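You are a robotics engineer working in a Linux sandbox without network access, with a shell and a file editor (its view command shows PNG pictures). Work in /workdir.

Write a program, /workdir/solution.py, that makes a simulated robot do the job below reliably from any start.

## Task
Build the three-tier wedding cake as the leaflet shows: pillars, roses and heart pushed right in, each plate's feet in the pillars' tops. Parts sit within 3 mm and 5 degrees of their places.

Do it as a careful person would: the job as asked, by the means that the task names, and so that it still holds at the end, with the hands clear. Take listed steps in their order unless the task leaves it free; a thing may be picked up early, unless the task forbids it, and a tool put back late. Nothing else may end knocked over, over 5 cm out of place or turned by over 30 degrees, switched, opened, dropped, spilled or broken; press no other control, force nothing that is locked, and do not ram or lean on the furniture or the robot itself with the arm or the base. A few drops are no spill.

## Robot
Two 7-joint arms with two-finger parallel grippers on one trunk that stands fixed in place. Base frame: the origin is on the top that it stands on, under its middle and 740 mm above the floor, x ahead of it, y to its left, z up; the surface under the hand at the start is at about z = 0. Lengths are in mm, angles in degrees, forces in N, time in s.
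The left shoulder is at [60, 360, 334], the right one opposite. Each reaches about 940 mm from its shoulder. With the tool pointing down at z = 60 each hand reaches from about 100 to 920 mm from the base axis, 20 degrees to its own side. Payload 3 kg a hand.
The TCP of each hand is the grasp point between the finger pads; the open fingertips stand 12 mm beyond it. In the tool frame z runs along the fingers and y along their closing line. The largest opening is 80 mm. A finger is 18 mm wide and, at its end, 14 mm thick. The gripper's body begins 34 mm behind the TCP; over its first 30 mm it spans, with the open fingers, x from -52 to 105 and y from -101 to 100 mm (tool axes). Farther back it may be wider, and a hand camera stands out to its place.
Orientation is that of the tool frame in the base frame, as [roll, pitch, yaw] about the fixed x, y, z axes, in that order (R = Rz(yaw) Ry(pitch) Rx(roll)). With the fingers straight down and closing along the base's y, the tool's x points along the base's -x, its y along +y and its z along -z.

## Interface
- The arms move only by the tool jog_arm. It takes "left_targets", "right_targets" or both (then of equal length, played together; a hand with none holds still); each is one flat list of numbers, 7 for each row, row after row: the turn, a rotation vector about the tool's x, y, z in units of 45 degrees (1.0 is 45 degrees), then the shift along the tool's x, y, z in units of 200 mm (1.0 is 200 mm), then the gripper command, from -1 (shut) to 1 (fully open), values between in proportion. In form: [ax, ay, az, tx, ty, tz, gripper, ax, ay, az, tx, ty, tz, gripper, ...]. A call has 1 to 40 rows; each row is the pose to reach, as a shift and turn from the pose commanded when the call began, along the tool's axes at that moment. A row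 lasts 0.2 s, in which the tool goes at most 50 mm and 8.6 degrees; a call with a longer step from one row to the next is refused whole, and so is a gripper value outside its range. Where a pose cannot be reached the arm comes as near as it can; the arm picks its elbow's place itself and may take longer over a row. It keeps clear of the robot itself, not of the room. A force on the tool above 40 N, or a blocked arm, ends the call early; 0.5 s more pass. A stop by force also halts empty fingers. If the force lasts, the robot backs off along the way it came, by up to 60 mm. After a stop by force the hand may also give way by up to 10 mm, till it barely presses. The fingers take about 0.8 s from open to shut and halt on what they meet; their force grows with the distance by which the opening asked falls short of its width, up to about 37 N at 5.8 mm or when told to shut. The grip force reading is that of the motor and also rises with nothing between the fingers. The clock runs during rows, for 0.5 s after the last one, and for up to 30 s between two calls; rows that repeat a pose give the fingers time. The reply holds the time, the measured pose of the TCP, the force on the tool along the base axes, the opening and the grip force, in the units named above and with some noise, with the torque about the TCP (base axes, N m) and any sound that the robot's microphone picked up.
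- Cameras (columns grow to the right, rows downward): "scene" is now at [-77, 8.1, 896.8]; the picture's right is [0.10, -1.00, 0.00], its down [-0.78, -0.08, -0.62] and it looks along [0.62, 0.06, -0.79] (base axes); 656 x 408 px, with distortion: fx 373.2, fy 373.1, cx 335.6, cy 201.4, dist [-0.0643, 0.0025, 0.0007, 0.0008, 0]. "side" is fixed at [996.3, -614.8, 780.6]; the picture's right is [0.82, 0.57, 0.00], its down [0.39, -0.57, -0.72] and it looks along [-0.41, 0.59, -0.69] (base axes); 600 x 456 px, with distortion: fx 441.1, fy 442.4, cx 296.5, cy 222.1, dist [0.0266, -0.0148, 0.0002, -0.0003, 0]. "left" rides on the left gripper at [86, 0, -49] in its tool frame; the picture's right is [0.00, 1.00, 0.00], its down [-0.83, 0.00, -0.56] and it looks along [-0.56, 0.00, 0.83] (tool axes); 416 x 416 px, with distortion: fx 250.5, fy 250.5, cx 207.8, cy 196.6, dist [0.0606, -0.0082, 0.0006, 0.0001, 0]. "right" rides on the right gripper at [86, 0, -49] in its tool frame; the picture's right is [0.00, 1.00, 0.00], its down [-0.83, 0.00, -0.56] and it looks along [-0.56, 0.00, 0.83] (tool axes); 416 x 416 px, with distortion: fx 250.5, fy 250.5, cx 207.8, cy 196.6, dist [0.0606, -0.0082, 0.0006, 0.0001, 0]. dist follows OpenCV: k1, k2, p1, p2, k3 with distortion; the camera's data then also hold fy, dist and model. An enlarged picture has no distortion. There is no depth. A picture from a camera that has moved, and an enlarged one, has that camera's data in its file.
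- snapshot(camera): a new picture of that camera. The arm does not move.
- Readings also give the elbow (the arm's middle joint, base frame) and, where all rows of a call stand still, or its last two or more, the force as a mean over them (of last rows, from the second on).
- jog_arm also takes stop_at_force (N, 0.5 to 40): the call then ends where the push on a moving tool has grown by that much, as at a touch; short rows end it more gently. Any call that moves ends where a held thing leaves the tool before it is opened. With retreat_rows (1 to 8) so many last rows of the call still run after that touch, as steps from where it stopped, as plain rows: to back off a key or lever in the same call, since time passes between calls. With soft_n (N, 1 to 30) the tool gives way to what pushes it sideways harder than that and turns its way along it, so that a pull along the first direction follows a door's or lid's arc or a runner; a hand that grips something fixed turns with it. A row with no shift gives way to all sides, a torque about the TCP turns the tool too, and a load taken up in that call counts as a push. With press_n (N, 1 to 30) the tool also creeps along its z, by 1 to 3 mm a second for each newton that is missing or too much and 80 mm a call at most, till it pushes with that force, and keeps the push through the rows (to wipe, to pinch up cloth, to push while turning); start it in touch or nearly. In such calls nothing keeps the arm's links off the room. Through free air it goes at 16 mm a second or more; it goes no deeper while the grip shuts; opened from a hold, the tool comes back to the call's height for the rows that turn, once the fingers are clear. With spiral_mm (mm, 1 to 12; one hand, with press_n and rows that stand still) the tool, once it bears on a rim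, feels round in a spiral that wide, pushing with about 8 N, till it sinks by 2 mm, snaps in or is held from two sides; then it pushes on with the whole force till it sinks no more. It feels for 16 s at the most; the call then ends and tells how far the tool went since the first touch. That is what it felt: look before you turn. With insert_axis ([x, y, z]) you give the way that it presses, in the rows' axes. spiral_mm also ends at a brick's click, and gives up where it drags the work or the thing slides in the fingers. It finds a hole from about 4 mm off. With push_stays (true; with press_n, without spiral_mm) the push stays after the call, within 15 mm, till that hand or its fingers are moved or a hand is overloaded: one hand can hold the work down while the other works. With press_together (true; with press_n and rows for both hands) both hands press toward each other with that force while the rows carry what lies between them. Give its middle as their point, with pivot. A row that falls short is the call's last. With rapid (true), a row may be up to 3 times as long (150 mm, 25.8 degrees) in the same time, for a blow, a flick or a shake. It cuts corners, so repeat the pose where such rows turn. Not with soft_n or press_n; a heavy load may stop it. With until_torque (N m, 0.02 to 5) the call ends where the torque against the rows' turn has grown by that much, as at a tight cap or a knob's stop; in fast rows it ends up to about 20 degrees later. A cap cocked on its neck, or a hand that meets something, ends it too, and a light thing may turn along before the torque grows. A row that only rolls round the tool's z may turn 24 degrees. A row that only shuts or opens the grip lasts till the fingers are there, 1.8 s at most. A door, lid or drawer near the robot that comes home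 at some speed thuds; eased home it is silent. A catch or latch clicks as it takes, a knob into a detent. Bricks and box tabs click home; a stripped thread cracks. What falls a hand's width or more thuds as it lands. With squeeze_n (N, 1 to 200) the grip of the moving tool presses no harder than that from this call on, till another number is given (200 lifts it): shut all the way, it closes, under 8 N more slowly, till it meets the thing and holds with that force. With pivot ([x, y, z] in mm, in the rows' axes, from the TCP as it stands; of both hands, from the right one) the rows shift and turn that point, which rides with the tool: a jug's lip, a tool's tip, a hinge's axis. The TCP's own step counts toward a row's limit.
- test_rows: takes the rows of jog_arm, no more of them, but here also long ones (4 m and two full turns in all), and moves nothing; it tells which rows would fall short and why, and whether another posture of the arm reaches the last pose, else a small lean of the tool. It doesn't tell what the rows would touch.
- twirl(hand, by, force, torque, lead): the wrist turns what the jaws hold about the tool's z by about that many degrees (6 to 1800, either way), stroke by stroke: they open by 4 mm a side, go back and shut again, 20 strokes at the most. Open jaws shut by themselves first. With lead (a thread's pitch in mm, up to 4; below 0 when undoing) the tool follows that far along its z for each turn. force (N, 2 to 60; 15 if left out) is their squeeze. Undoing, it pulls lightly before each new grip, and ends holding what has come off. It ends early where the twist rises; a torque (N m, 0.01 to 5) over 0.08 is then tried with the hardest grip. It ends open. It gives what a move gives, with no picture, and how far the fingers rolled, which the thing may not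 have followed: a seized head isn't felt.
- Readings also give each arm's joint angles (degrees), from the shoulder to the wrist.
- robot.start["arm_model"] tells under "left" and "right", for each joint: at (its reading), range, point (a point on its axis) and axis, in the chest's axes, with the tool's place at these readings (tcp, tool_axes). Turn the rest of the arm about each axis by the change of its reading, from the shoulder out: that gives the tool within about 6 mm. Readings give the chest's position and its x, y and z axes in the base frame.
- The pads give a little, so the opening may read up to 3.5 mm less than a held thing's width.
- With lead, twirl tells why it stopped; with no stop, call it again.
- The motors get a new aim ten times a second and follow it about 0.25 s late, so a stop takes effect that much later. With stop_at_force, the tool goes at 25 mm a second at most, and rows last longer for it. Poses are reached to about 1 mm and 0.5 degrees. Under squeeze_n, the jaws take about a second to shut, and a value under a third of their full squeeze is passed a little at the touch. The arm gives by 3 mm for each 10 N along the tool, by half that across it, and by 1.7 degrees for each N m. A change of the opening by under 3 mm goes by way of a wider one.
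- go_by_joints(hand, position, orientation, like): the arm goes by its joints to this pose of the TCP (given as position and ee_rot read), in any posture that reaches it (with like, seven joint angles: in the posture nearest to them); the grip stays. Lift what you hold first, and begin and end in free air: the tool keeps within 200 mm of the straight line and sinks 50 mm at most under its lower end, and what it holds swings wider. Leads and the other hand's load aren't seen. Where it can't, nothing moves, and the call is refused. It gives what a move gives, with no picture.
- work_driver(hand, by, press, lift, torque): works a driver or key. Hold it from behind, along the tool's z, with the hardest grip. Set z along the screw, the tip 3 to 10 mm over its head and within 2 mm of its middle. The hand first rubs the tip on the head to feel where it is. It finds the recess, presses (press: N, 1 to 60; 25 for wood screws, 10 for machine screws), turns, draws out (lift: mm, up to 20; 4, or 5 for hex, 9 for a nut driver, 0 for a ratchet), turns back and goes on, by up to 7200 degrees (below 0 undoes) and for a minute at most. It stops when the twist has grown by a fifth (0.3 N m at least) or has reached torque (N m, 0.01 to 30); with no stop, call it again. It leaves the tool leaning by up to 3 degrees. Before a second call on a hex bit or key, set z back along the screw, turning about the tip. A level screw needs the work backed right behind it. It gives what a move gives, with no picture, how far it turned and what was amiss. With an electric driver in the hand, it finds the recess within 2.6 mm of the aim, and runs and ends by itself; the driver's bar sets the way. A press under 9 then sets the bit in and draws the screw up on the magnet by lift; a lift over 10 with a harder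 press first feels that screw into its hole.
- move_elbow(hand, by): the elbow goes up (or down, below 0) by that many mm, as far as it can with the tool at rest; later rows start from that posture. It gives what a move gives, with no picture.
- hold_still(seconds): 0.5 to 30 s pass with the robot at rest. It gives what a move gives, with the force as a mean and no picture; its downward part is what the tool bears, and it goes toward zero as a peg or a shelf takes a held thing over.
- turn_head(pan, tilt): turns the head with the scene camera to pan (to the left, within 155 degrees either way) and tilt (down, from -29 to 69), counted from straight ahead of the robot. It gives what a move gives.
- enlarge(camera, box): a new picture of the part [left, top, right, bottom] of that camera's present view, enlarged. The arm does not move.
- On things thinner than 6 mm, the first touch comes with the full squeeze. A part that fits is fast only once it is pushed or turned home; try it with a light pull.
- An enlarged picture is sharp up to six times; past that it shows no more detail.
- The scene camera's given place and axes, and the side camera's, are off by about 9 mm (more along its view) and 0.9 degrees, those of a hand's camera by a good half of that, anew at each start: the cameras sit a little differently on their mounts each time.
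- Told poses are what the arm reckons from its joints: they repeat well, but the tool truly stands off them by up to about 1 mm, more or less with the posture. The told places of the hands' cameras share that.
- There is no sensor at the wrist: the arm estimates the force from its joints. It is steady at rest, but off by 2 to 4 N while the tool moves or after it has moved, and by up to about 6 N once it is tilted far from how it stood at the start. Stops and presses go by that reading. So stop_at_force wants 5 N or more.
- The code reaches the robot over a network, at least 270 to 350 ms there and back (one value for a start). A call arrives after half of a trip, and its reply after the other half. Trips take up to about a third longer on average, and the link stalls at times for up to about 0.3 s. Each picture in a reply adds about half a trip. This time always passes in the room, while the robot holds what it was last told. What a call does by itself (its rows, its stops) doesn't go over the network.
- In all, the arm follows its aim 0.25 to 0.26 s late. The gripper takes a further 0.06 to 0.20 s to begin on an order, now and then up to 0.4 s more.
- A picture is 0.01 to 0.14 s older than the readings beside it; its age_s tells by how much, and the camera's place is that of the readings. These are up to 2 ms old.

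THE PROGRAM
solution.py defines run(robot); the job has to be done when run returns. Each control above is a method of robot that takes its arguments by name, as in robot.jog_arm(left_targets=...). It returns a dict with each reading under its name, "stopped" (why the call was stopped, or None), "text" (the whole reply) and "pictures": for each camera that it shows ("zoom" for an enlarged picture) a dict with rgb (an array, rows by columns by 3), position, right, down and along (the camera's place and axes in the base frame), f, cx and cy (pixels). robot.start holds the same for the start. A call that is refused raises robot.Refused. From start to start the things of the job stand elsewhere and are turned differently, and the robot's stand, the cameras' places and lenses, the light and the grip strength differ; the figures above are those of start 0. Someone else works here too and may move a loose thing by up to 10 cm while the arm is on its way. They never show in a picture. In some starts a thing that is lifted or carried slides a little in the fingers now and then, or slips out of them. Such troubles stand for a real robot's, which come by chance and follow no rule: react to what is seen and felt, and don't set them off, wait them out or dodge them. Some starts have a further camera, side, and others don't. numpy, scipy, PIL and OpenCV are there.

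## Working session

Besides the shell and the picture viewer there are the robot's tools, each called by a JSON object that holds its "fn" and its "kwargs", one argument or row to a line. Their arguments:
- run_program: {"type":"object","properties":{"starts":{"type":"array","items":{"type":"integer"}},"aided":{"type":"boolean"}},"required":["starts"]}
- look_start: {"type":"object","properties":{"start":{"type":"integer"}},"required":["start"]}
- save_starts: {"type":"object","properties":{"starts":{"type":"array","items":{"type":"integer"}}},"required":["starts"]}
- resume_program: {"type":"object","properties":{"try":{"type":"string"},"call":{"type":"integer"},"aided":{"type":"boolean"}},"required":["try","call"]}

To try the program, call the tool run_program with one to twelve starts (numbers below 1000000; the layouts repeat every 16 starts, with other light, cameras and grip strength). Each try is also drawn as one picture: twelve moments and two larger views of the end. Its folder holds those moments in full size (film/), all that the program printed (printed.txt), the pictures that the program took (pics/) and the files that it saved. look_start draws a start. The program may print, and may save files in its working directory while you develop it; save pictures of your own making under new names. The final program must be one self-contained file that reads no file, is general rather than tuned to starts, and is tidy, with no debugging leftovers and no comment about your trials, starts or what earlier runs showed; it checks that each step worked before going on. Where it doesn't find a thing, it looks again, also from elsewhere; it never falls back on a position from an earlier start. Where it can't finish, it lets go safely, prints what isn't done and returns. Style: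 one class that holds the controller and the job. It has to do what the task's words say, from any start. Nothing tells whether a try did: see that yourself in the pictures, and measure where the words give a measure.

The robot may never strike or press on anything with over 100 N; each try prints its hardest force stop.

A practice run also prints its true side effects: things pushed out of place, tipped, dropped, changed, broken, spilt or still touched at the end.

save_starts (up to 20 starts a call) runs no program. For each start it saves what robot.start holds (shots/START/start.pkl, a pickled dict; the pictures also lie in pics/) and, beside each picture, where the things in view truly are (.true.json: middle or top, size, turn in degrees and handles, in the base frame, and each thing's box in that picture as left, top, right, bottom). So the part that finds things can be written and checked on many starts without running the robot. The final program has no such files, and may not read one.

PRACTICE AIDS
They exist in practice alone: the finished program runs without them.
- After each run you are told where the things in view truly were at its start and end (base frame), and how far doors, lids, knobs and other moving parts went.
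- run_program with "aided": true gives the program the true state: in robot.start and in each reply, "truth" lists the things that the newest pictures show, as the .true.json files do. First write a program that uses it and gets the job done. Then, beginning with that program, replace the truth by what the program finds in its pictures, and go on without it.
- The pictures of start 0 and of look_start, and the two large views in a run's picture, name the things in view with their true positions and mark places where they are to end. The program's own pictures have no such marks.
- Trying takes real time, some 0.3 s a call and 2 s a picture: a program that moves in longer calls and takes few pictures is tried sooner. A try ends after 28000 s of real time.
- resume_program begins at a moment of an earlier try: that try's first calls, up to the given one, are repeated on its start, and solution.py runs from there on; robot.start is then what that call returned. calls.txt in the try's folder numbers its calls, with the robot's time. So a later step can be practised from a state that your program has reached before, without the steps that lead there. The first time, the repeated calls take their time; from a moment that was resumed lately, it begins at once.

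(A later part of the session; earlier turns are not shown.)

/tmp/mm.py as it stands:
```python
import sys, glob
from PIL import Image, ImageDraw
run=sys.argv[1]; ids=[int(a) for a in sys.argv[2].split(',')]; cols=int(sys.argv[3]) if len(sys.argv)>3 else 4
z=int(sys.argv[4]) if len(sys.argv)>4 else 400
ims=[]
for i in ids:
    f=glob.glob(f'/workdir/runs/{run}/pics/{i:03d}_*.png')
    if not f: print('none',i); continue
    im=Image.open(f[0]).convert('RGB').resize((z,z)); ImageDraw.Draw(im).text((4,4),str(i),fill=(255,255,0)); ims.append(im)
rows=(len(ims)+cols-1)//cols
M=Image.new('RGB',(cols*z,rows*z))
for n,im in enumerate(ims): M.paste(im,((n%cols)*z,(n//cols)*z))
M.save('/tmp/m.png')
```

```bash
cd /workdir && sed -n 885,1130p solution.py
```

```text
                pinned = np.linalg.eigvalsh(normals.T * np.maximum(scores, 0.01) @ normals)
                typical = np.sort(scores)[len(scores) // 10:-len(scores) // 4].mean()
                whole = min(1, sort.slender * pinned[0] / pinned[1], len(core) / 18)
                marks.append(typical * min(1, filled / 0.7) * whole)
        return float(np.mean(marks)) if marks else 0.0

    def accounted_for(self, view, colour):
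        """The pixels that known things of a colour take up."""
        taken = np.zeros(view.rgb.shape[:2], np.uint8)
        for thing in self.things:
            for piece in thing.kind.pieces if thing.kind.colour == colour else []:
                points = carry(thing.pose, piece)
                if carry(inv(view.pose), points)[:, 2].min() > 50:
                    cv2.fillConvexPoly(taken, cv2.convexHull(self.project(view, points).round().astype(np.int32)), 1)
        return cv2.dilate(taken, np.ones((3, 3), np.uint8)) > 0

    def guesses(self, sort, view, levels):
        """Poses of rest, on surfaces at these levels, in which a thing would cover a new patch of its colour."""
        solids, mask = self.clutter(), self.colour(view, sort.colour)
        scale = view.f / (view.pose[2, 3] - 40)
        stride = max(1, int(sort.width * scale / 6))
        small = cv2.resize(mask, None, fx=0.25, fy=0.25, interpolation=cv2.INTER_AREA)
        standout = mask - 0.8 * cv2.resize(cv2.GaussianBlur(small, (0, 0), 0.1 * sort.width * scale), mask.shape)
        standout[self.accounted_for(view, sort.colour)] = 0
        pixels = np.argwhere(cv2.blur(standout, (stride, stride))[::stride, ::stride] > 0.22)[:, ::-1] * stride
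        found = []
        for level, stance in product(levels, sort.stances if len(pixels) else []):
            if level and not grounded(sort, stance):
                continue
            middle, neck = carry(moved(stance, level * UP), [sort.middle, (sort.peg + 3) * UP])
            spots = self.unproject(view, pixels, middle[2])
            spots = spots[(np.abs(spots[:, :2] - (560, 40)) < (400, 640)).all(1)]
            for solid in solids:
                spots = spots[(distance(solid, spots) > 0) & (distance(solid, spots + neck - middle) > 0)]
            if level:
                under, over = (np.min([distance(solid, spots * (1, 1, 0) + z * UP) for solid in solids], 0)
                               for z in (level - 2, level + 2))
                spots = spots[(under < 0) & (over > 0)]
            if len(spots):
                shifts = spots - middle + level * UP
                scores = self.sample(standout, self.project(view, carry(stance, sort.core) + shifts[:, None])).mean(1)
                found += [(scores[i], moved(stance, shifts[i])) for i in np.argsort(-scores)[:25] if scores[i] > 0.1]
        return [pose for _, pose in sorted(found, key=lambda guess: -guess[0])]

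    def search_top(self, sort, tier, views):
        """The likeliest pose and quality of a part that rests on a tier, going by edges since it may be as pale."""
        spots = lattice(*[np.arange(-tier.kind.radius, tier.kind.radius, 4)] * 2, *[[0]] * 4)
        shifts, hits = twist(spots[norm(spots, axis=1) < tier.kind.radius]), []
        for stance in [stance for stance in sort.stances if grounded(sort, stance)]:
            pose = moved(stance, tier.pose[:3, 3] - self.centre(sort, stance) * (1, 1, 0))
            scores = sum(self.match(view, sort, shifts @ pose, self.outline(view, sort, pose, []), 4).mean(1)
                         for view in views)
            hits.append((scores.max(), shifts[scores.argmax()] @ pose))
        fits = [self.fit(sort, pose, views, self.slack(sort, pose, 3, 1), self.clutter())
                for _, pose in sorted(hits, key=lambda hit: -hit[0])[:8]]
        return max(fits, key=lambda fit: fit[1])

    def search(self, sort, view, count, levels):
        """Where a picture may show further things of a sort: pairs of pose and quality."""
        tried, found = [], []
        for pose in self.guesses(sort, view, levels):
            spot = carry(pose, [sort.middle])[0]
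            if len(tried) < 4 * count + 3 and not any(norm(spot - other) < 0.8 * sort.width and pose[:3, 2] @ axis > 0.5
                                                      and abs(spot[2] - other[2]) < 5 for other, axis in tried):
                tried.append((spot, pose[:3, 2]))
                size, turn = 2 + sort.width / 14, 0 if sort.round and tilt(pose) < 45 else 6
                found.append(self.fit(sort, pose, [view], (size, size, 0, 0, 0, turn), self.clutter(), rounds=7))
        return found

    # ---------------------------------------------------------------- keeping track of the things

    def having(self, sort):
        return [thing for thing in self.things if thing.kind is sort]

    def add(self, sort, pose, placed=False):
        self.things.append(SimpleNamespace(kind=sort, pose=pose, placed=placed, studied=placed))
        return self.things[-1]

    def forget(self, thing):
        self.things = [other for other in self.things if other is not thing]

    @staticmethod
    def centre(sort, pose):
        return carry(pose, [sort.middle])[0]

    def carriers(self, sort):
        return [hand for hand, arm in self.arms.items() if arm.load is not None and arm.load.kind is sort]

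    def missing(self, sort):
        return sort.count - len(self.carriers(sort)) - len(self.having(sort))

    @staticmethod
    def nearer_first(point):
        return HANDS if point[1] > 0 else HANDS[::-1]

    def take_stock(self, view, sorts, levels):
        """Drops the loose things that a picture shows to be gone, then adds the missing ones that it shows."""
        for thing in [thing for thing in self.things if not thing.placed]:
            sort, solids = thing.kind, self.clutter(thing)
            if (self.visible(view, carry(thing.pose, sort.core), solids).mean() > 0.7
                    and self.fit(sort, thing.pose, [view], (2, 2, 0, 0, 0, 1), solids, rounds=6)[1] < 0.15):
                self.forget(thing)
        for sort in filter(self.missing, sorts):
            hits = self.search(sort, view, self.missing(sort), levels if sort.peg else (0,))
            for pose, mark in sorted(hits, key=lambda hit: -hit[1]):
                core = carry(pose, sort.core)
                if mark > 0.25 and self.missing(sort) and not any(
                        self.covered(view, core, other) for other in self.things if other.kind.colour == sort.colour):
                    close = self.photo(view.hand, core.mean(0), 1.3 * sort.length + 50)
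                    pose, mark = self.fit(sort, pose, [close], self.slack(sort, pose, 2, 0), self.clutter(), rounds=8)
                    if sort.peg and 0.6 * sort.sure < mark < sort.sure:
                        pose, mark = self.fit(sort, pose, [close], (2, 2, 0, 4, 4, 4), self.clutter())
                    if mark > sort.sure:
                        self.add(sort, pose)

    def covered(self, view, points, thing):
        """Whether most of these points fall on a known thing of a like size in the picture."""
        hull = cv2.convexHull(self.project(view, carry(thing.pose, thing.kind.bulk[:, :3])).astype(np.float32))
        inside = [cv2.pointPolygonTest(hull, tuple(pixel), False) > 0 for pixel in self.project(view, points)]
        return np.mean(inside) > 0.5 and thing.kind.width < 3 * np.ptp(points, axis=0).max()

    @staticmethod
    def slack(sort, pose, across, up):
        """How far a thing at rest may be off a pose, for a fit: an upright one stays upright."""
        lean = 0 if tilt(pose) < 1 else 4
        return across, across, up, lean, lean, 0 if sort.round and not lean else 4

    def tour(self):
        """Yields the number of one station after another, with the picture from there."""
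        for number, (hand, point, slants, reach, yaws) in enumerate(STATIONS):
            try:
                if self.arms[OTHER[hand]].aim[2, 3] < 300:
                    self.park(OTHER[hand])
                view = self.look(hand, np.array(point), 2000, slants, (reach,), yaws=yaws, near=200)
            except Setback:
                continue
            yield number, view

    def scan(self, sorts):
        """Looks over the table until nothing of these sorts is missing."""
        for number, view in self.tour() if any(map(self.missing, sorts)) else []:
            tops = {round(thing.pose[2, 3]) for sort in (BOTTOM, MIDDLE, TOP) for thing in self.having(sort)}
            self.take_stock(view, sorts, (0, 12, BLOCK_HEIGHT, *tops) if number > 2 else (0,))
            self.overviews[number], view.maps = view, {}
            if not any(map(self.missing, sorts)):
                break
        blocks = [solid for thing in self.things if thing.kind.colour == "wood" for solid in self.solids(thing)]
        for part in [thing for thing in self.things if thing.kind.peg and not thing.studied]:
            if tilt(part.pose) > 1 or all(distance(solid, part.pose[None, :3, 3])[0] > -5 for solid in blocks):
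                self.study(part)

    def study(self, part):
        """Makes out, from two sides, how a part that is out of its block lies, and what is next to it."""
        sort, spot = part.kind, self.centre(part.kind, part.pose)
        hand = self.nearer_first(spot)[0]
        views = [self.look(hand, spot, 230, (25, 12, 40), (260, 320), part)]
        yaws = heading(views[0].pose[:3, 2]) + np.r_[70:300:20]
        views.append(self.look(hand, spot, 230, (30, 42, 15), (260, 320), part, yaws=yaws))
        self.forget(part)
        for thing in self.things:
            if not thing.placed and norm(self.centre(thing.kind, thing.pose) - spot) < 130:
                spread = self.slack(thing.kind, thing.pose, 2, 0)
                pose, mark = self.fit(thing.kind, thing.pose, views, spread, self.clutter(thing))
                thing.pose = self.squared(thing.kind, pose) if mark > thing.kind.sure else thing.pose
        level = max(carry(part.pose, sort.bulk[:, :3])[:, 2].min(), 0) if tilt(part.pose) > 45 else 0
        hits = [hit for view in views for hit in self.search(sort, view, 1, {0, level if level > 8 else 0})]
        best = sort.sure, None
        for pose in [part.pose] + [pose for pose, _ in sorted(hits, key=lambda hit: -hit[1])[:5]]:
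            if norm(self.centre(sort, pose) - spot) < 60:
                for lean in (0, 10) if tilt(pose) < 1 else (10,):
                    turn = 0 if sort.round and not lean else 8
                    pose, mark = self.fit(sort, pose, views, (4, 4, 5, lean, lean, turn), self.clutter(), rounds=14)
                    best = max(best, (mark - lean / 200, pose), key=lambda entry: entry[0])
        if best[1] is not None:
            self.add(sort, self.squared(sort, best[1])).studied = True

    @staticmethod
    def squared(sort, pose):
        """A round part's pose with its x level, since its turn about its own axis means nothing."""
        return spun(pose, np.cross(UP, pose[:3, 2])) if sort.round and tilt(pose) > 1 else pose

    def refit(self, thing, views):
        """Brings a thing's pose up to date from these pictures; it is forgotten if the last one does not show it."""
        sort, solids = thing.kind, self.clutter(thing)
        spread = np.array(self.slack(sort, thing.pose, 3, 1.5 if sort.peg else 0))
        spread[2:5] *= len(views) > 1
        pose, _ = self.fit(sort, thing.pose, views, spread, solids)
        if self.quality(sort, pose, views[-1:], solids) < 0.6 * sort.sure:
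            self.forget(thing)
            raise Setback(f"the {sort.name} is no longer where it was")
        thing.pose = spun(pose, thing.pose[:3, 0]) if sort.round else pose

    def survey(self):
        """Looks for whatever is missing; a block or the leaflet that a whole scan did not show is not sought again."""
        self.scan([sort for sort in KINDS if not any(sort is lost for lost in self.given_up)])
        self.given_up = [sort for sort in (LEAFLET, PILLAR_BLOCK, FLOWER_BLOCK) if self.missing(sort)]

    def loose(self, sort):
        """The things of a sort that are to be placed next: those that stray on the cake, else upright ones first."""
        self.survey()
        things = [thing for thing in self.having(sort) if not thing.placed]
        if not things:
            raise Setback(f"no {sort.name} was found")
        cake = drum(self.having(BOTTOM)[0].pose, BOTTOM.radius, 0, 400)
        strays = [thing for thing in things if distance(cake, [self.centre(sort, thing.pose)])[0] < 0]
        return sorted(strays or things, key=lambda thing: (round(tilt(thing.pose) / 30), thing.studied))

    def orient(self):
        """Finds the bottom tier, calibrates both cameras on it and ties both arms to one frame."""
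        self.things = []
        sighting = next(filter(None, (self.sight_cake(view) for _, view in self.tour())), None)
        if sighting is None:
            raise Setback("the bottom tier was not found")
        tier = self.add(BOTTOM, sighting.pose)
        poses = {hand: self.calibrate(hand, tier) for hand in HANDS[::-1]}
        middle = np.mean([pose[:3, 3] for pose in poses.values()], 0)
        tier.pose = frame((*middle[:2], BOTTOM.top), heading(sum(pose[:3, 0] for pose in poses.values())))
        tier.placed = True
        for hand, arm in self.arms.items():
            arm.bias = tier.pose[:3, 3] - poses[hand][:3, 3]
            arm.aim = moved(arm.aim, arm.bias)

    def find_cake(self):
        """Checks where the cake stands by its outline, and how it is turned by the dark of its holes and roses."""
        cake, hand = self.having(BOTTOM)[0], min(HANDS, key=lambda hand: self.arms[hand].load is not None)
        placed = [thing for thing in self.things if thing.placed]
        self.park(OTHER[hand])
        view = self.look(hand, cake.pose[:3, 3], 2000, (12, 25), (450,), near=400)

        def paleness(poses, points):
            return self.sample(self.colour(view, "pale"), self.project(view, carry(poses, points))).mean(1)

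        poses = cake.pose @ twist(lattice(*[range(-132, 133, 6)] * 2, *[[0]] * 4))
        pose = poses[np.argmax(paleness(poses, ring(92, 60)) - paleness(poses, ring(135, 60, -BOTTOM.top)) / 2)]
        pose, mark = self.fit(BOTTOM, pose, [view], (6, 6, 0, 0, 0, 0), self.clutter(*placed), rounds=14)
        dark = [socket + ring(bore / 2, 8) for socket, bore in zip(BOTTOM.sockets, BOTTOM.bores)]
        dark += [carry(inv(cake.pose) @ rose.pose, ring(13, 24, 43)) for rose in self.having(ROSE) if rose.placed]
        poses = pose @ twist(lattice(*[[0]] * 5, np.arange(-60, 60, 0.5)))
        shade = np.convolve(np.tile(paleness(poses, np.concatenate(dark)), 3), np.ones(9), "same")[240:480]
        pose = poses[shade.argmin()]
        if mark > 0.35 and np.greater(apart(pose, cake.pose), (4, 4)).any():
            motion = pose @ inv(cake.pose)
            for thing in placed:
                thing.pose = motion @ thing.pose

    # ---------------------------------------------------------------- taking up and putting down
```

```bash
cd /workdir && PYTHONPATH=$PYTHONPATH:tools python3 tools/mm.py 043_start144002 212-289 6 300; cat tools/mm.py tools/fin.py
```

```text
"""mm.py RUN CALLS [cols] [size]: montage of the enlarged pictures taken at these call numbers (a-b ranges allowed)"""
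import sys, glob
from PIL import Image, ImageDraw
def table(run):
    calls=[int(l.split()[0]) for l in open(f'/workdir/runs/{run}/calls.txt') if l.strip().endswith('enlarge')]
    files=sorted(glob.glob(f'/workdir/runs/{run}/pics/*_zoom.png'),key=lambda f:int(f.split('/')[-1].split('_')[0]))
    return dict(zip(calls,files))
if __name__=='__main__':
    run=sys.argv[1]; T=table(run); ids=[]
    for a in sys.argv[2].split(','):
        lo,hi=(map(int,a.split('-')) if '-' in a else (int(a),int(a)))
        ids+=[i for i in range(lo,hi+1) if i in T]
    cols=int(sys.argv[3]) if len(sys.argv)>3 else 4
    z=int(sys.argv[4]) if len(sys.argv)>4 else 380
    ims=[]
    for i in ids:
        im=Image.open(T[i]).convert('RGB').resize((z,z)); ImageDraw.Draw(im).text((4,4),str(i),fill=(255,255,0)); ims.append(im)
    rows=(len(ims)+cols-1)//cols
    M=Image.new('RGB',(cols*z,rows*z))
    for n,im in enumerate(ims): M.paste(im,((n%cols)*z,(n//cols)*z))
    M.save('/tmp/m.png')
"""final-build runs offline: from fin import *; k,V=final('027_start5012'); V(call,hand) -> view"""
from lg import *
import json
from mm import table
def final(run,first=None):
    n=int(run.split('start')[1])%16
    k=CakeBuilder(SimpleNamespace(start=pickle.load(open(f'/workdir/shots/{n}/start.pkl','rb'))))
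    T=table(run)
    def V(call,hand,gap=60):
        J=json.load(open(T[call].replace('.png','.json')));told=np.eye(4);told[:3]=np.c_[J['right'],J['down'],J['along'],J['position']]
        rgb=cv2.imread(T[call])[:,:,::-1].astype(np.float32)
        tool=moved(told@inv(k.arms[hand].mount),k.arms[hand].bias)
        v=SimpleNamespace(hand=hand,told=told,rgb=rgb,told_f=J['f'],middle=np.array([J['cx'],J['cy']]),maps={},grippers=k.gripper_solids(tool,gap),tool=tool)
        return k.rectify(v)
    calls=iter(T);look=k.look
    k.look=lambda hand,*a,**kw:V(next(calls),hand)
    k.park=lambda *a,**kw:None
    k.orient();k.look=look;k.calls=list(T)
    return k,V
```

View /tmp/m.png

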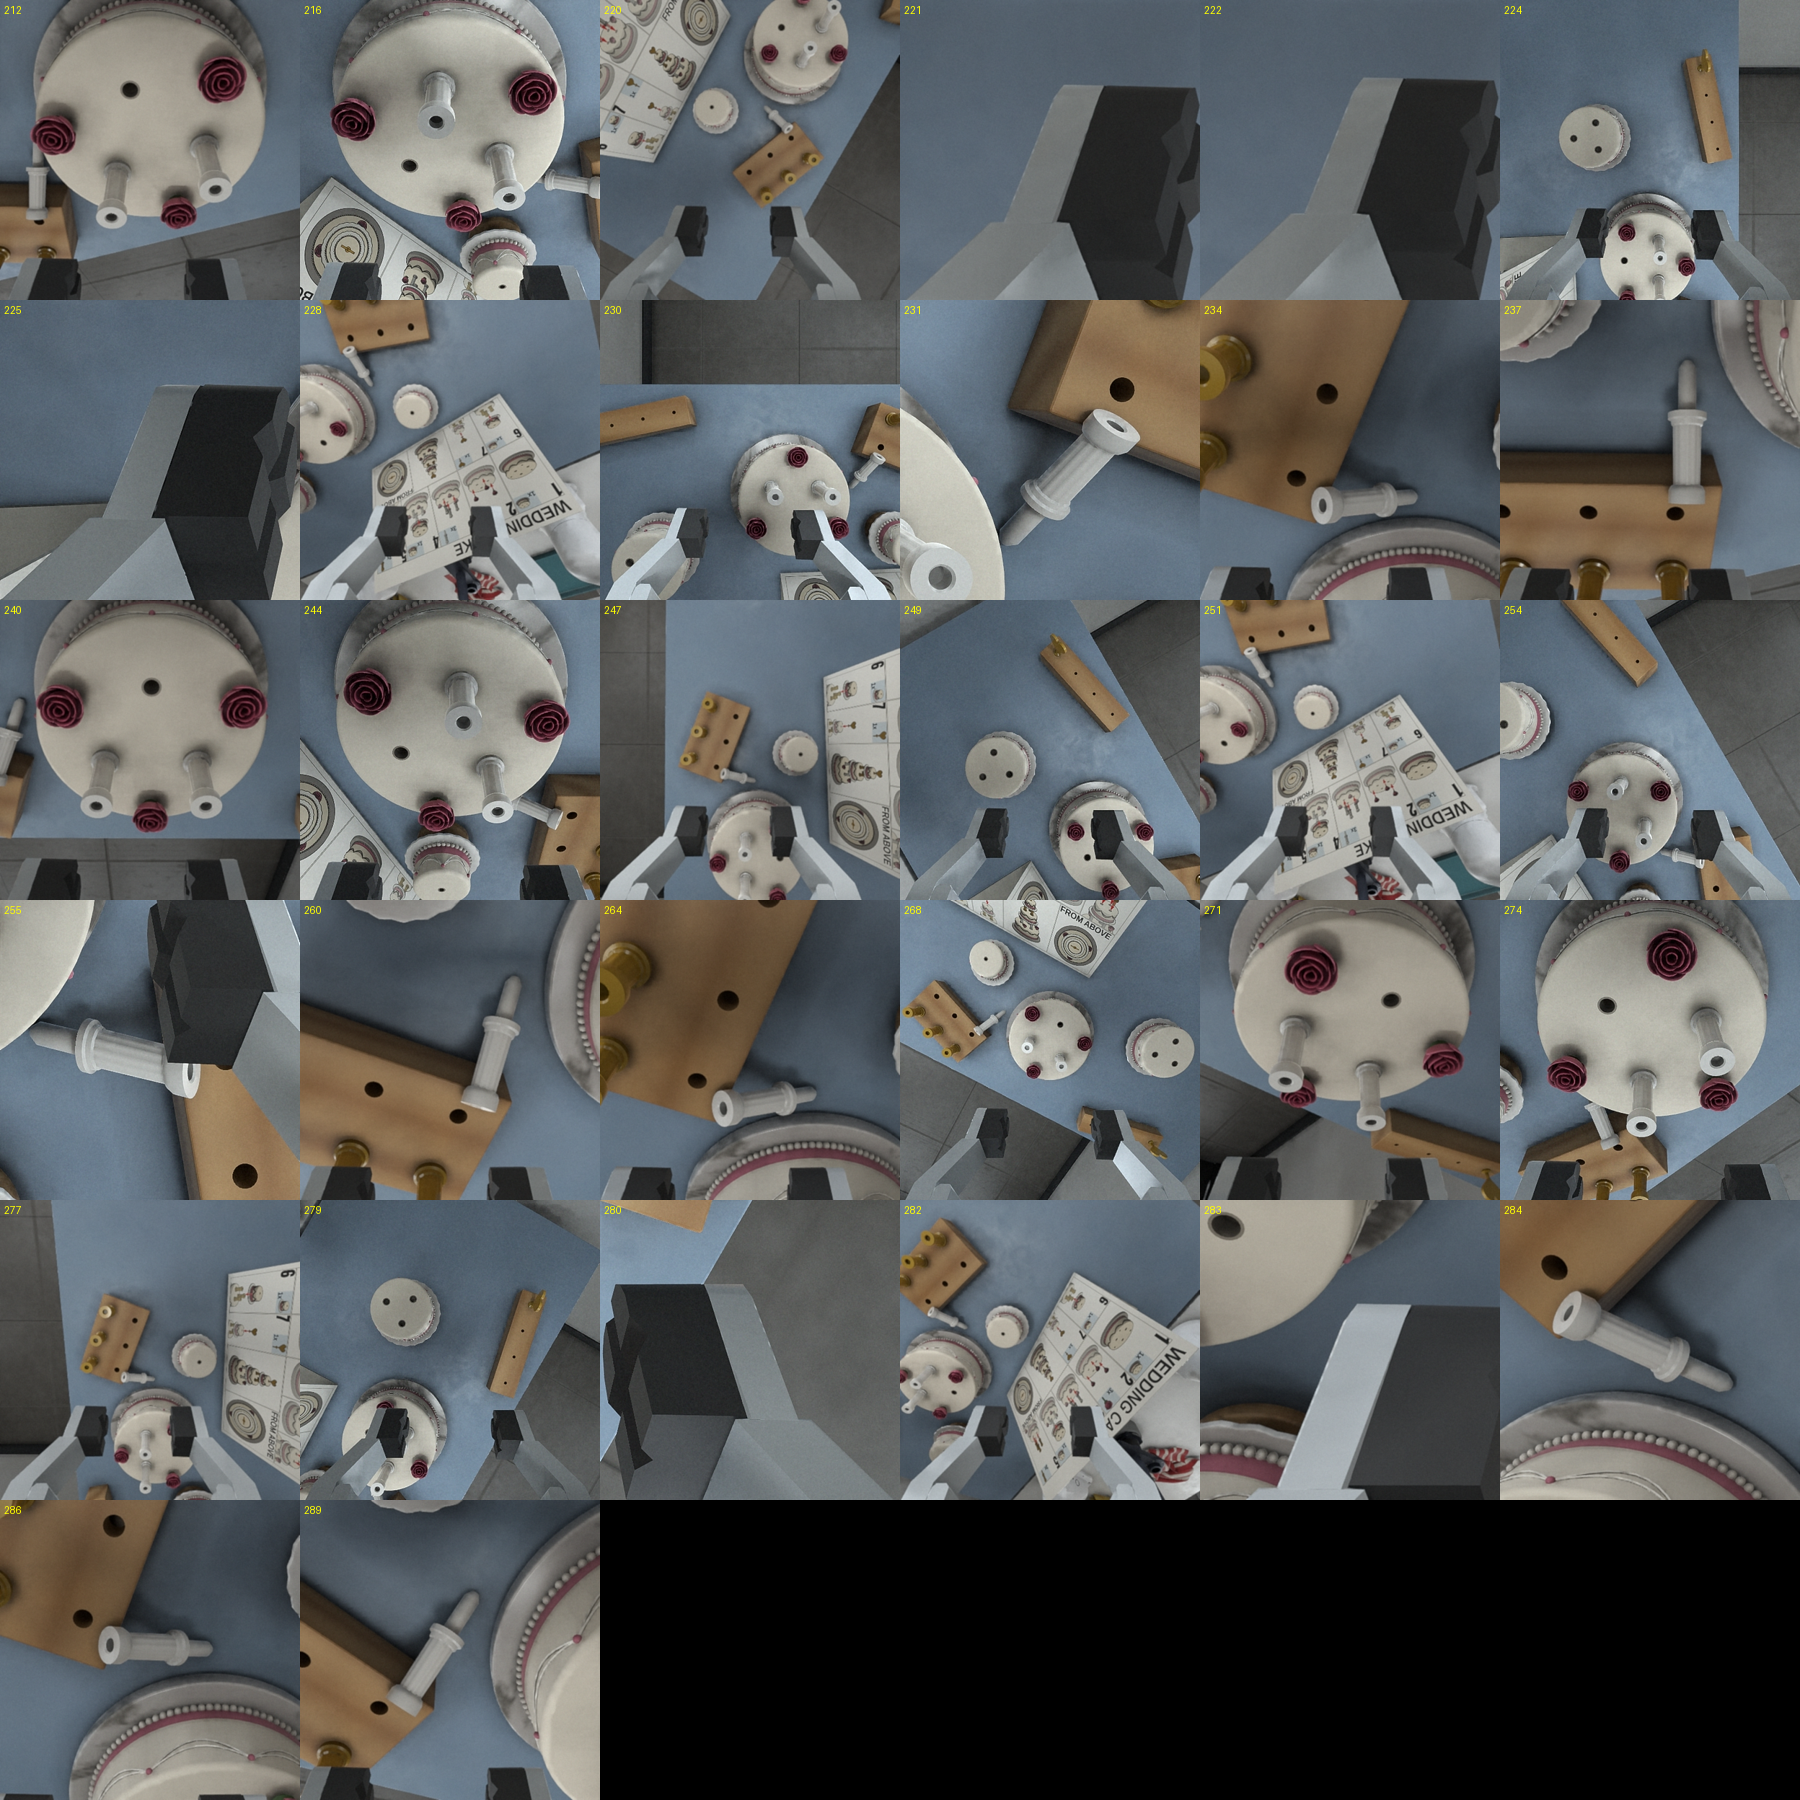

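```bash
cd /workdir && sed -n 112,262p solution.py
```

```text
    local = np.abs(carry(solid.into, points))
    if solid.round:
        local = np.c_[np.hypot(local[:, 0], local[:, 1]), local[:, 2]]
    out = local - solid.half
    return np.sqrt((np.maximum(out, 0) ** 2).sum(1)) + np.minimum(out.max(1), 0) - solid.pad


norm, inv = np.linalg.norm, np.linalg.inv
HANDS = ("left", "right")
OTHER = {"left": "right", "right": "left"}
SIDE = {"left": 1, "right": -1}
UP = np.array([0.0, 0.0, 1.0])
DOWN = np.diag([-1.0, 1.0, -1.0, 1.0])
TABLE = box(frame((500, 0, -100)), (2000, 2000, 100))
TABLE_TOP = box(frame((510, 40, 0)), (335, 600, 500))
WALL = box(frame((500, 1190, 0)), (2000, 500, 2000))
NEAR_SIDE = box(frame((200, 0, 140)), (200, 600, 140))

# The gripper in its tool frame: palm, housing, side box, camera, flange and its handle, and one finger.
PALM = np.concatenate([shell(*part) for part in [
    ((-21, -100, -50), (21, 100, -34), 13, 3), ((-30, -103, -110), (30, 103, -55), 19, 4),
    ((-53, -19, -84), (-29, 19, -44), 13, 3), ((72, -16, -84), (108, 16, -48), 12, 4),
    ((-42, -42, -185), (42, 42, -110), 21, 6), ((-30, -98, -160), (30, 98, -110), 25, 6)]])
FINGER = np.concatenate([shell((-9, 0, -6), (9, 13.5, 12.3), 6.5, 1), shell((-10, 10, -34), (10, 25, -20), 8, 1.5)])
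PAD_MIDDLE = 3.6
# Spheres round the forearm: distance back from the wrist, offset to the inner side, radius.
FOREARM = np.array([(0, -10, 50), (0, 40, 48), (0, 88, 48), (50, 100, 42), (100, 100, 42), (150, 75, 45),
                    (200, 35, 55), (250, 0, 62), (310, 0, 62), (380, 0, 65)], float)


def turned(*profile, at=(0, 0, 0)):
    """A convex solid of revolution about z from pairs of height and radius, as its corner points."""
    return np.concatenate([ring(radius, 20 if radius < 30 else 48, z) for z, radius in profile]) + at


def slab(pose, half):
    return carry(pose, lattice(*[(-size, size) for size in half]))


def kind(name, colour, pieces, solids, stances, **more):
    """What is known of a sort of thing: convex pieces for its outline, solids for its bulk, the ways it can rest."""
    chance = np.random.default_rng(0)
    sizes = np.array([np.sort(np.ptp(piece, axis=0))[1:].prod() for piece in pieces])
    chosen = [pieces[i] for i in chance.choice(len(pieces), 60, p=sizes / sizes.sum())]
    core = np.array([chance.dirichlet((0.7, 0.7, 0.7)) @ chance.choice(piece, 3, replace=False) for piece in chosen])
    bulk = np.concatenate([piece[::max(len(piece) // 16, 1)] for piece in pieces])
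    _, width, length = np.sort(np.ptp(np.concatenate(pieces), axis=0))
    more = {"faces": [], "grips": [], "count": 1, "sure": 0.3, "slender": 5, "round": False, "peg": 0, **more}
    return SimpleNamespace(name=name, colour=colour, pieces=pieces, solids=solids, stances=stances, core=core,
                           width=width, length=length, middle=core.mean(0), bulk=np.c_[bulk, np.ones(len(bulk))],
                           **more)


def grounded(sort, stance):
    """Whether a thing touches the level that it is on in this stance, and is not borne by a block or riser."""
    return carry(stance, sort.bulk[:, :3])[:, 2].min() < 3


def grips_across(height, width, opening, spins, leans=(0, 15, 30, 42, 52, 62, 75, 90), cost=0, final=True):
    """Grips across a part's axis at this height, with the tool leaning from that axis by more or less.

    The part can be put in with the grips that have a family; those of one family differ only by a turn about it.
    """
    return [SimpleNamespace(tool=frame((0, 0, height), spin, lean) @ DOWN @ frame((0, 0, -depth)), width=width,
                            opening=opening, family=(lean, depth, width) if final else None,
                            cost=cost + 0.6 * min(abs(lean), 90) + 4 * (depth - PAD_MIDDLE))
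            for spin, depth, lean in product(spins, (PAD_MIDDLE, 8), sorted({*leans, *np.negative(leans)}))]


def peg_part(name, colour, pieces, peg, lying, **more):
    """A part with a peg: it stands in its block or on its tip, or it lies with its tip at a height and a slope."""
    solids = [drum(np.eye(4), np.hypot(x, y).max(), z.min(), z.max()) for x, y, z in map(np.transpose, pieces)]
    yaws = [0] if more["round"] else range(0, 180, 12)
    stances = [frame((0, 0, z), yaw) for z in (BLOCK_HEIGHT - peg, 0) for yaw in yaws]
    stances += [frame((0, 0, lying[0]), yaw, 0, lying[1]) for yaw in range(0, 360, 12)]
    return kind(name, colour, pieces, solids, stances, peg=peg, **more)


def pillar(name, colour, peg, height, **more):
    pieces = [turned((0, 3), (6, 5.9), (peg, 5.9)), turned((peg, 13), (peg + 4.5, 13)),
              turned((peg + 4.5, 10.5), (peg + 8.5, 10.5)), turned((peg + 8.5, 9), (height - 11, 9)),
              turned((height - 12, 9), (height - 8, 12), (height, 12))]
    grips = grips_across(height - 23, 17.5, 33, SPINS)
    grips += grips_across(height - 23, 17.5, 33, SPINS, (105, 120, 135), final=False)
    grips += grips_across(peg - 14, 11.8, 26, SPINS, (45, 60, 75, 90, 105, 120, 135), cost=20, final=False)
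    grips += [SimpleNamespace(tool=frame((0, 0, (peg + height) / 2), spin, 0, roll) @ frame((0, 0, -18)), family=None,
                              width=height - peg, opening=height - peg + 11, cost=110)
              for spin, roll in product(range(0, 360, 5), (90, -90))]
    return peg_part(name, colour, pieces, peg, (13.5, 91), faces=[ring(4.6, 20, height)], height=height, count=3,
                    round=True, grips=grips, squeeze=12, **more)


def tier(name, radius, height, plate, top, sockets, feet=0, riser=0, base=4, **more):
    """A cake of this radius and height on a plate; top is the height of its top where it waits on its riser."""
    pieces = [turned((-height, radius), (-4.5, radius), (0, radius - 3)),
              turned((-height - base, plate), (-height, plate))]
    solids = [drum(np.eye(4), radius + 1, -height, 0), drum(np.eye(4), plate, -height - base, -height)]
    stances = [frame((0, 0, top), 180)]
    if feet:
        pieces += [turned((-FOOT, 2.3), (0, 3.2), at=at) for at in ring(feet, 3, -height - base)]
        solids.append(drum(np.eye(4), riser, -top, -height - base))
        stances.append(frame((0, 0, height + base + FOOT), 180))
    return kind(name, "pale", pieces, solids, stances, radius=radius, plate=plate, top=top, height=height + base,
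                sockets=sockets, round=True, sure=0.5, **more)


def block(name, half):
    return kind(name, "wood", [slab(frame(), half)], [box(frame(), half)],
                [frame((0, 0, half[2]), yaw) for yaw in range(0, 180, 6)], faces=[slab(frame(), half)[1::2]])


BLOCK_HEIGHT, FOOT, SPINS = 44, 7, range(0, 360, 15)
TALL_SEATS, ROSE_SEATS, SHORT_SEATS, HEART_SEAT = ring(48, 3), ring(79, 3, start=60), ring(32, 3), np.zeros((1, 3))
BOTTOM = tier("bottom tier", 100, 76, 122, 88, np.r_[TALL_SEATS, ROSE_SEATS], base=12, bores=[7.7] * 3 + [4.9] * 3)
MIDDLE = tier("middle tier", 65, 55, 79, 95, SHORT_SEATS, feet=48, riser=52, bores=[7.7] * 3)
TOP = tier("top tier", 38.5, 45, 53.5, 85, HEART_SEAT, feet=32, riser=39, bores=[4.9], squeeze=4.5, grips=[
    SimpleNamespace(tool=frame((0, 0, -15), yaw) @ DOWN, width=70, opening=80, cost=0) for yaw in range(0, 360, 60)])
TALL = pillar("tall pillar", "pale", 36, 96, tier=BOTTOM, seats=TALL_SEATS, sure=0.45)
SHORT = pillar("short pillar", "gold", 28, 73, tier=MIDDLE, seats=SHORT_SEATS)
ROSE = peg_part("rose", "rose", [turned((0, 1.5), (3, 3), (22, 3)), turned((22, 8), (27, 9)),
                                 turned((27, 9), (35, 14.5), (43, 16.6), (47, 14), (49, 8))],
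                22, (3, 72), tier=BOTTOM, seats=ROSE_SEATS, count=3, round=True, squeeze=12,
                grips=grips_across(41, 32, 45, SPINS))
HALF_HEART = np.r_[turned((-2.75, 12.5), (2.75, 12.5))[:, [0, 2, 1]] + (11.5, 0, 62.5), [(0, -2.75, 36), (0, 2.75, 36)]]
HEART = peg_part("heart", "gold", [turned((0, 1.5), (3, 3), (40, 3)), turned((22, 8), (25, 8), (27, 4)),
                                   HALF_HEART, HALF_HEART * (-1, 1, 1)],
                 22, (10, 95), tier=TOP, seats=HEART_SEAT, round=False, squeeze=12, slender=15,
                 grips=grips_across(59, 5, 24, (0, 180)) + grips_across(62, 48, 60, (90, 270), cost=40))
PILLAR_BLOCK = block("pillar block", (95, 55, BLOCK_HEIGHT / 2))
FLOWER_BLOCK = block("flower block", (125, 30, BLOCK_HEIGHT / 2))
BOARD = frame((30, 0, 133), 0, -26.5), (1.5, 210, 148.5)
LEAFLET = kind("leaflet", "pale", [slab(*BOARD)], [box(*BOARD), box(frame((-55, 0, 100)), (45, 160, 100))],
               [frame(yaw=yaw) for yaw in range(-45, 46, 5)])
KINDS = BOTTOM, MIDDLE, LEAFLET, TOP, PILLAR_BLOCK, FLOWER_BLOCK, ROSE, SHORT, HEART, TALL

HOVER = 25  # how high over its place a thing is first looked at
CRADLE_GAP = 60  # the opening of the fingers that hold the middle tier's plate between their sides
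CLEAR, SNUG = 10, -8  # how far off its rim those fingers stand before and while they hold it
LEANS = 30, 27, 24.5, 22, 19  # how far they lean from the vertical, to bear it from below
RIBBON = -44  # the height of the middle of the ribbon round the middle tier
# Where to look for things: hand, point, slants, range and directions of view; first the whole table, then closer.
ANY_WAY = range(0, 360, 30)
STATIONS = [("right", (630, -190, 0), (0, 12), 480, ANY_WAY), ("left", (620, 300, 0), (0, 12), 480, ANY_WAY),
            ("right", (420, -200, 80), (25, 10), 440, range(120, 250, 30))]
STATIONS += [("left" if y > 0 else "right", (x, y, 0), (slant, 12), 420, ANY_WAY)
             for slant in (0, 25) for y in (130, -90, 380, -340) for x in (720, 460)]


class Setback(Exception):
    """A step did not go as planned."""
```

```bash
cd /workdir && sed -n 760,890p solution.py; cat tools/lg.py
```

```text
        return frame(result.x[7:10], result.x[10])

    # ---------------------------------------------------------------- finding shapes in pictures

    def colour(self, view, name):
        """How much each pixel has the named colour, from 0 to 1, judged against the cake's icing."""
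        if name not in view.maps:
            light = np.log(cv2.GaussianBlur(view.rgb, (0, 0), 0.8) + 4) - self.arms[view.hand].icing
            bright = light[..., 1]
            red, blue = light[..., 0] - bright, light[..., 2] - bright
            margins = {
                "table": [(blue - red - 0.24) / 0.1],
                "pale": [(0.24 - blue + red) / 0.1, (0.1 - red) / 0.08, (blue + 0.12) / 0.08, (bright + 0.65) / 0.25],
                "wood": [(red - 0.08) / 0.1, (-0.07 - blue) / 0.16, (red + 0.52 * blue) / 0.05],
                "gold": [(-0.2 - blue) / 0.16, (-0.5 * blue - red) / 0.05, (red + 0.02) / 0.05],
                "rose": [np.maximum(np.minimum(red - 0.42, blue), np.minimum(-0.03 - red, -0.1 - blue)) / 0.15]}[name]
            view.maps[name] = np.clip(np.min(margins, 0) + 0.5, 0, 1).astype(np.float32)
        return view.maps[name]

    def edges(self, view, name, blur):
        """At one scale: the picture's gradient tensor, and the gradient of the named colour."""
        def slopes(image):
            image = cv2.GaussianBlur(image, (0, 0), blur) * (blur * 2.5 / 8)
            return cv2.Sobel(image, -1, 1, 0), cv2.Sobel(image, -1, 0, 1)

        if blur not in view.maps:
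            x, y = slopes(np.log(view.rgb + 25))
            view.maps[blur] = np.dstack([(x * x).sum(2), (x * y).sum(2), (y * y).sum(2)])
        if (name, blur) not in view.maps:
            view.maps[name, blur] = np.dstack(slopes(self.colour(view, name)))
        return view.maps[blur], view.maps[name, blur]

    def visible(self, view, points, solids):
        """Which points lie inside the picture with nothing in front of them."""
        pixels = self.project(view, points)
        seen = ((pixels > 3) & (pixels < view.rgb.shape[0] - 4)).all(1)
        rays = view.pose[:3, 3] - points
        reach = norm(rays, axis=1).min()
        steps = np.r_[1.5, np.arange(5, 40, 5), np.arange(40, reach - 35, 9)][:, None, None]
        sight = points + steps * rays / norm(rays, axis=1, keepdims=True)
        bundle = sight.mean(1)
        girth = norm(sight - bundle[:, None], axis=2).max(1)
        for solid in solids + view.grippers:
            near = distance(solid, bundle) < girth
            if near.any():
                seen &= distance(solid, sight[near].reshape(-1, 3)).reshape(-1, len(points)).min(0) > 0
        return seen

    def outline(self, view, sort, pose, solids):
        """Visible points on a thing's outline, in its own frame, with their outward normals in the picture."""
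        faces = [face for face in sort.faces if carry(inv(pose), [view.pose[:3, 3]])[0, 2] > face[0, 2] + 30]
        hulls = []
        for piece in sort.pieces + faces:
            pixels = self.project(view, carry(pose, piece))
            order = cv2.convexHull(pixels.astype(np.float32), returnPoints=False)[:, 0]
            order = np.r_[order, order[0]]
            along = np.diff(pixels[order], axis=0)
            normals = along[:, ::-1] * (1, -1) / (norm(along, axis=1, keepdims=True) + 1e-9)
            hulls.append((piece[order], np.r_[0, np.cumsum(norm(along, axis=1))], normals,
                          (normals * pixels[order[:-1]]).sum(1)))
        spacing = sum(hull[1][-1] for hull in hulls) / 220
        points, outward = [], []
        for i, (corners, lengths, normals, _) in enumerate(hulls):
            stations = np.arange(spacing / 2, lengths[-1], spacing)
            spots = np.column_stack([np.interp(stations, lengths, column) for column in corners.T])
            normals = normals[np.searchsorted(lengths, stations) - 1]
            beyond = self.project(view, carry(pose, spots)) + 0.7 * normals
            free = np.ones(len(spots), bool)
            for j, hull in enumerate(hulls[:len(sort.pieces)]):
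                if j != i and i < len(sort.pieces):
                    free &= (beyond @ hull[2].T - hull[3]).max(1) > 0
            points.append(spots[free])
            outward.append(normals[free] * (-1 if i >= len(sort.pieces) and sort.peg else 1))
        points, outward = np.concatenate(points), np.concatenate(outward)
        seen = self.visible(view, carry(pose, points), solids)
        return points[seen], outward[seen]

    def match(self, view, sort, poses, outline, blur):
        """How well each point of the outline lies on an edge of the picture, for each of the poses."""
        points, (x, y) = outline[0], outline[1].T
        pixels = self.project(view, carry(poses, points))
        tensor, slope = (self.sample(image, pixels) for image in self.edges(view, sort.colour, blur))
        across = tensor[..., 0] * x * x + 2 * tensor[..., 1] * x * y + tensor[..., 2] * y * y
        across, along = np.sqrt(np.abs([across, tensor[..., 0] + tensor[..., 2] - across]))
        edge = across / (across + 0.15) - along / (along + 0.15)
        return edge - 0.5 * (slope[..., 0] * x + slope[..., 1] * y)

    def fit(self, sort, pose, views, spread, solids, axes=np.eye(4), rounds=10):
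        """The pose near the given one at which a thing's outline suits the pictures best, and how well it does.

        spread says by how much the pose may be off: three shifts and three turns, in the given axes.
        """
        pivot = axes.copy()
        pivot[:3, 3] = carry(pose, [sort.middle])[0]
        local, spread = inv(pivot) @ pose, np.array(spread, float)
        mean, shape = np.zeros(6), np.eye(6)
        for step in range(rounds):
            if step % 3 == 0:
                outlines = [self.outline(view, sort, pivot @ twist(mean * spread) @ local, solids) for view in views]
                seen = [(view, outline) for view, outline in zip(views, outlines) if len(outline[0]) > 15]
                if not seen:
                    return pose, 0.0
            trials = mean + self.random.standard_normal((300 if step < 2 else 120, 6)) @ shape.T
            poses = pivot @ twist(trials * spread) @ local
            scores = -0.002 * (trials ** 2).sum(1)
            for view, outline in seen:
                scatter = np.median(self.project(view, carry(poses[:30], outline[0][::8])).std(0).max(1))
                blur = 2 ** int(np.clip(np.log2(scatter + 1e-9) - 0.5, 0, 3))
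                scores += self.match(view, sort, poses, outline, blur).mean(1) / len(seen)
            best = trials[np.argsort(-scores)[:16]]
            mean = best.mean(0)
            shape = np.linalg.cholesky(0.9 * np.cov(best.T) + 0.2 * shape @ shape.T + 1e-9 * np.eye(6))
        pose = pivot @ twist(mean * spread) @ local
        return pose, self.quality(sort, pose, views, solids)

    def quality(self, sort, pose, views, solids):
        """How surely the pictures show the thing at this pose: near 0 for not at all, over 0.4 for plainly."""
        marks = []
        for view in views:
            outline, core = self.outline(view, sort, pose, solids), carry(pose, sort.core)
            core = core[self.visible(view, core, solids)]
            if len(outline[0]) > 15 and len(core) > 5:
                filled = self.sample(self.colour(view, sort.colour), self.project(view, core)).mean()
                blur = 1.5 if view.f < 2.2 * norm(core[0] - view.pose[:3, 3]) else 3
                scores, normals = self.match(view, sort, pose[None], outline, blur)[0], outline[1]
                pinned = np.linalg.eigvalsh(normals.T * np.maximum(scores, 0.01) @ normals)
                typical = np.sort(scores)[len(scores) // 10:-len(scores) // 4].mean()
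                whole = min(1, sort.slender * pinned[0] / pinned[1], len(core) / 18)
                marks.append(typical * min(1, filled / 0.7) * whole)
        return float(np.mean(marks)) if marks else 0.0

"""dev logs: from lg import *; k,L=opn('015_start6')"""
from off import *
SORT={s.name:s for s in KINDS}
def opn(run):
    d=glob.glob(f'/workdir/runs/{run}*')[0] if '_' not in run else f'/workdir/runs/{run}'
    L=pickle.load(open(d+'/log.pkl','rb'));n=int(d.split('start')[1])%16
    k=CakeBuilder(SimpleNamespace(start=pickle.load(open(f'/workdir/shots/{n}/start.pkl','rb'))))
    for h in HANDS:vars(k.arms[h]).update(vars(L['arms'][h]))
    for v in L['views']:v.rgb=cv2.imdecode(v.rgb,1).astype(np.float32);v.maps={}
    return k,L
def state(k,v):
    k.things=[]
    for n,p,pl in v.things:k.add(SORT[n],p,pl)
def over(k,v,items=(),label='',z=1.0,flip=False):
    im=cv2.resize(v.rgb.astype(np.uint8)[:,:,::-1],None,fx=z,fy=z,interpolation=cv2.INTER_AREA if z<1 else cv2.INTER_CUBIC)
    for sort,pose in items:
        p,n=k.outline(v,sort,pose,[])
        for x,y in (k.project(v,carry(pose,p))+0.5)*z-0.5 if len(p) else []:im[int(round(y)),int(round(x))]=(0,255,0)
    if flip:im=im[::-1,::-1].copy()
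    cv2.putText(im,str(label),(4,14),0,0.45,(0,255,255));return im
def pics(k,L,ids,z=0.75,cols=4,flip=True):mont([over(k,L['views'][i],(),i,z,flip) for i in ids],'/tmp/m.png',cols)
def fits(k,L,ids,z=1.0,cols=4):
    ims=[]
    for i in ids:
        f=L['fits'][i]
        for j,vp in zip(f['views'],f['vp']):
            v=L['views'][j];v.pose=vp;ims.append(over(k,v,[(SORT[f['sort']],f['pose'])],'f%d v%d q%.2f'%(i,j,f['q']),z,True))
    mont(ims,'/tmp/m.png',cols)
```

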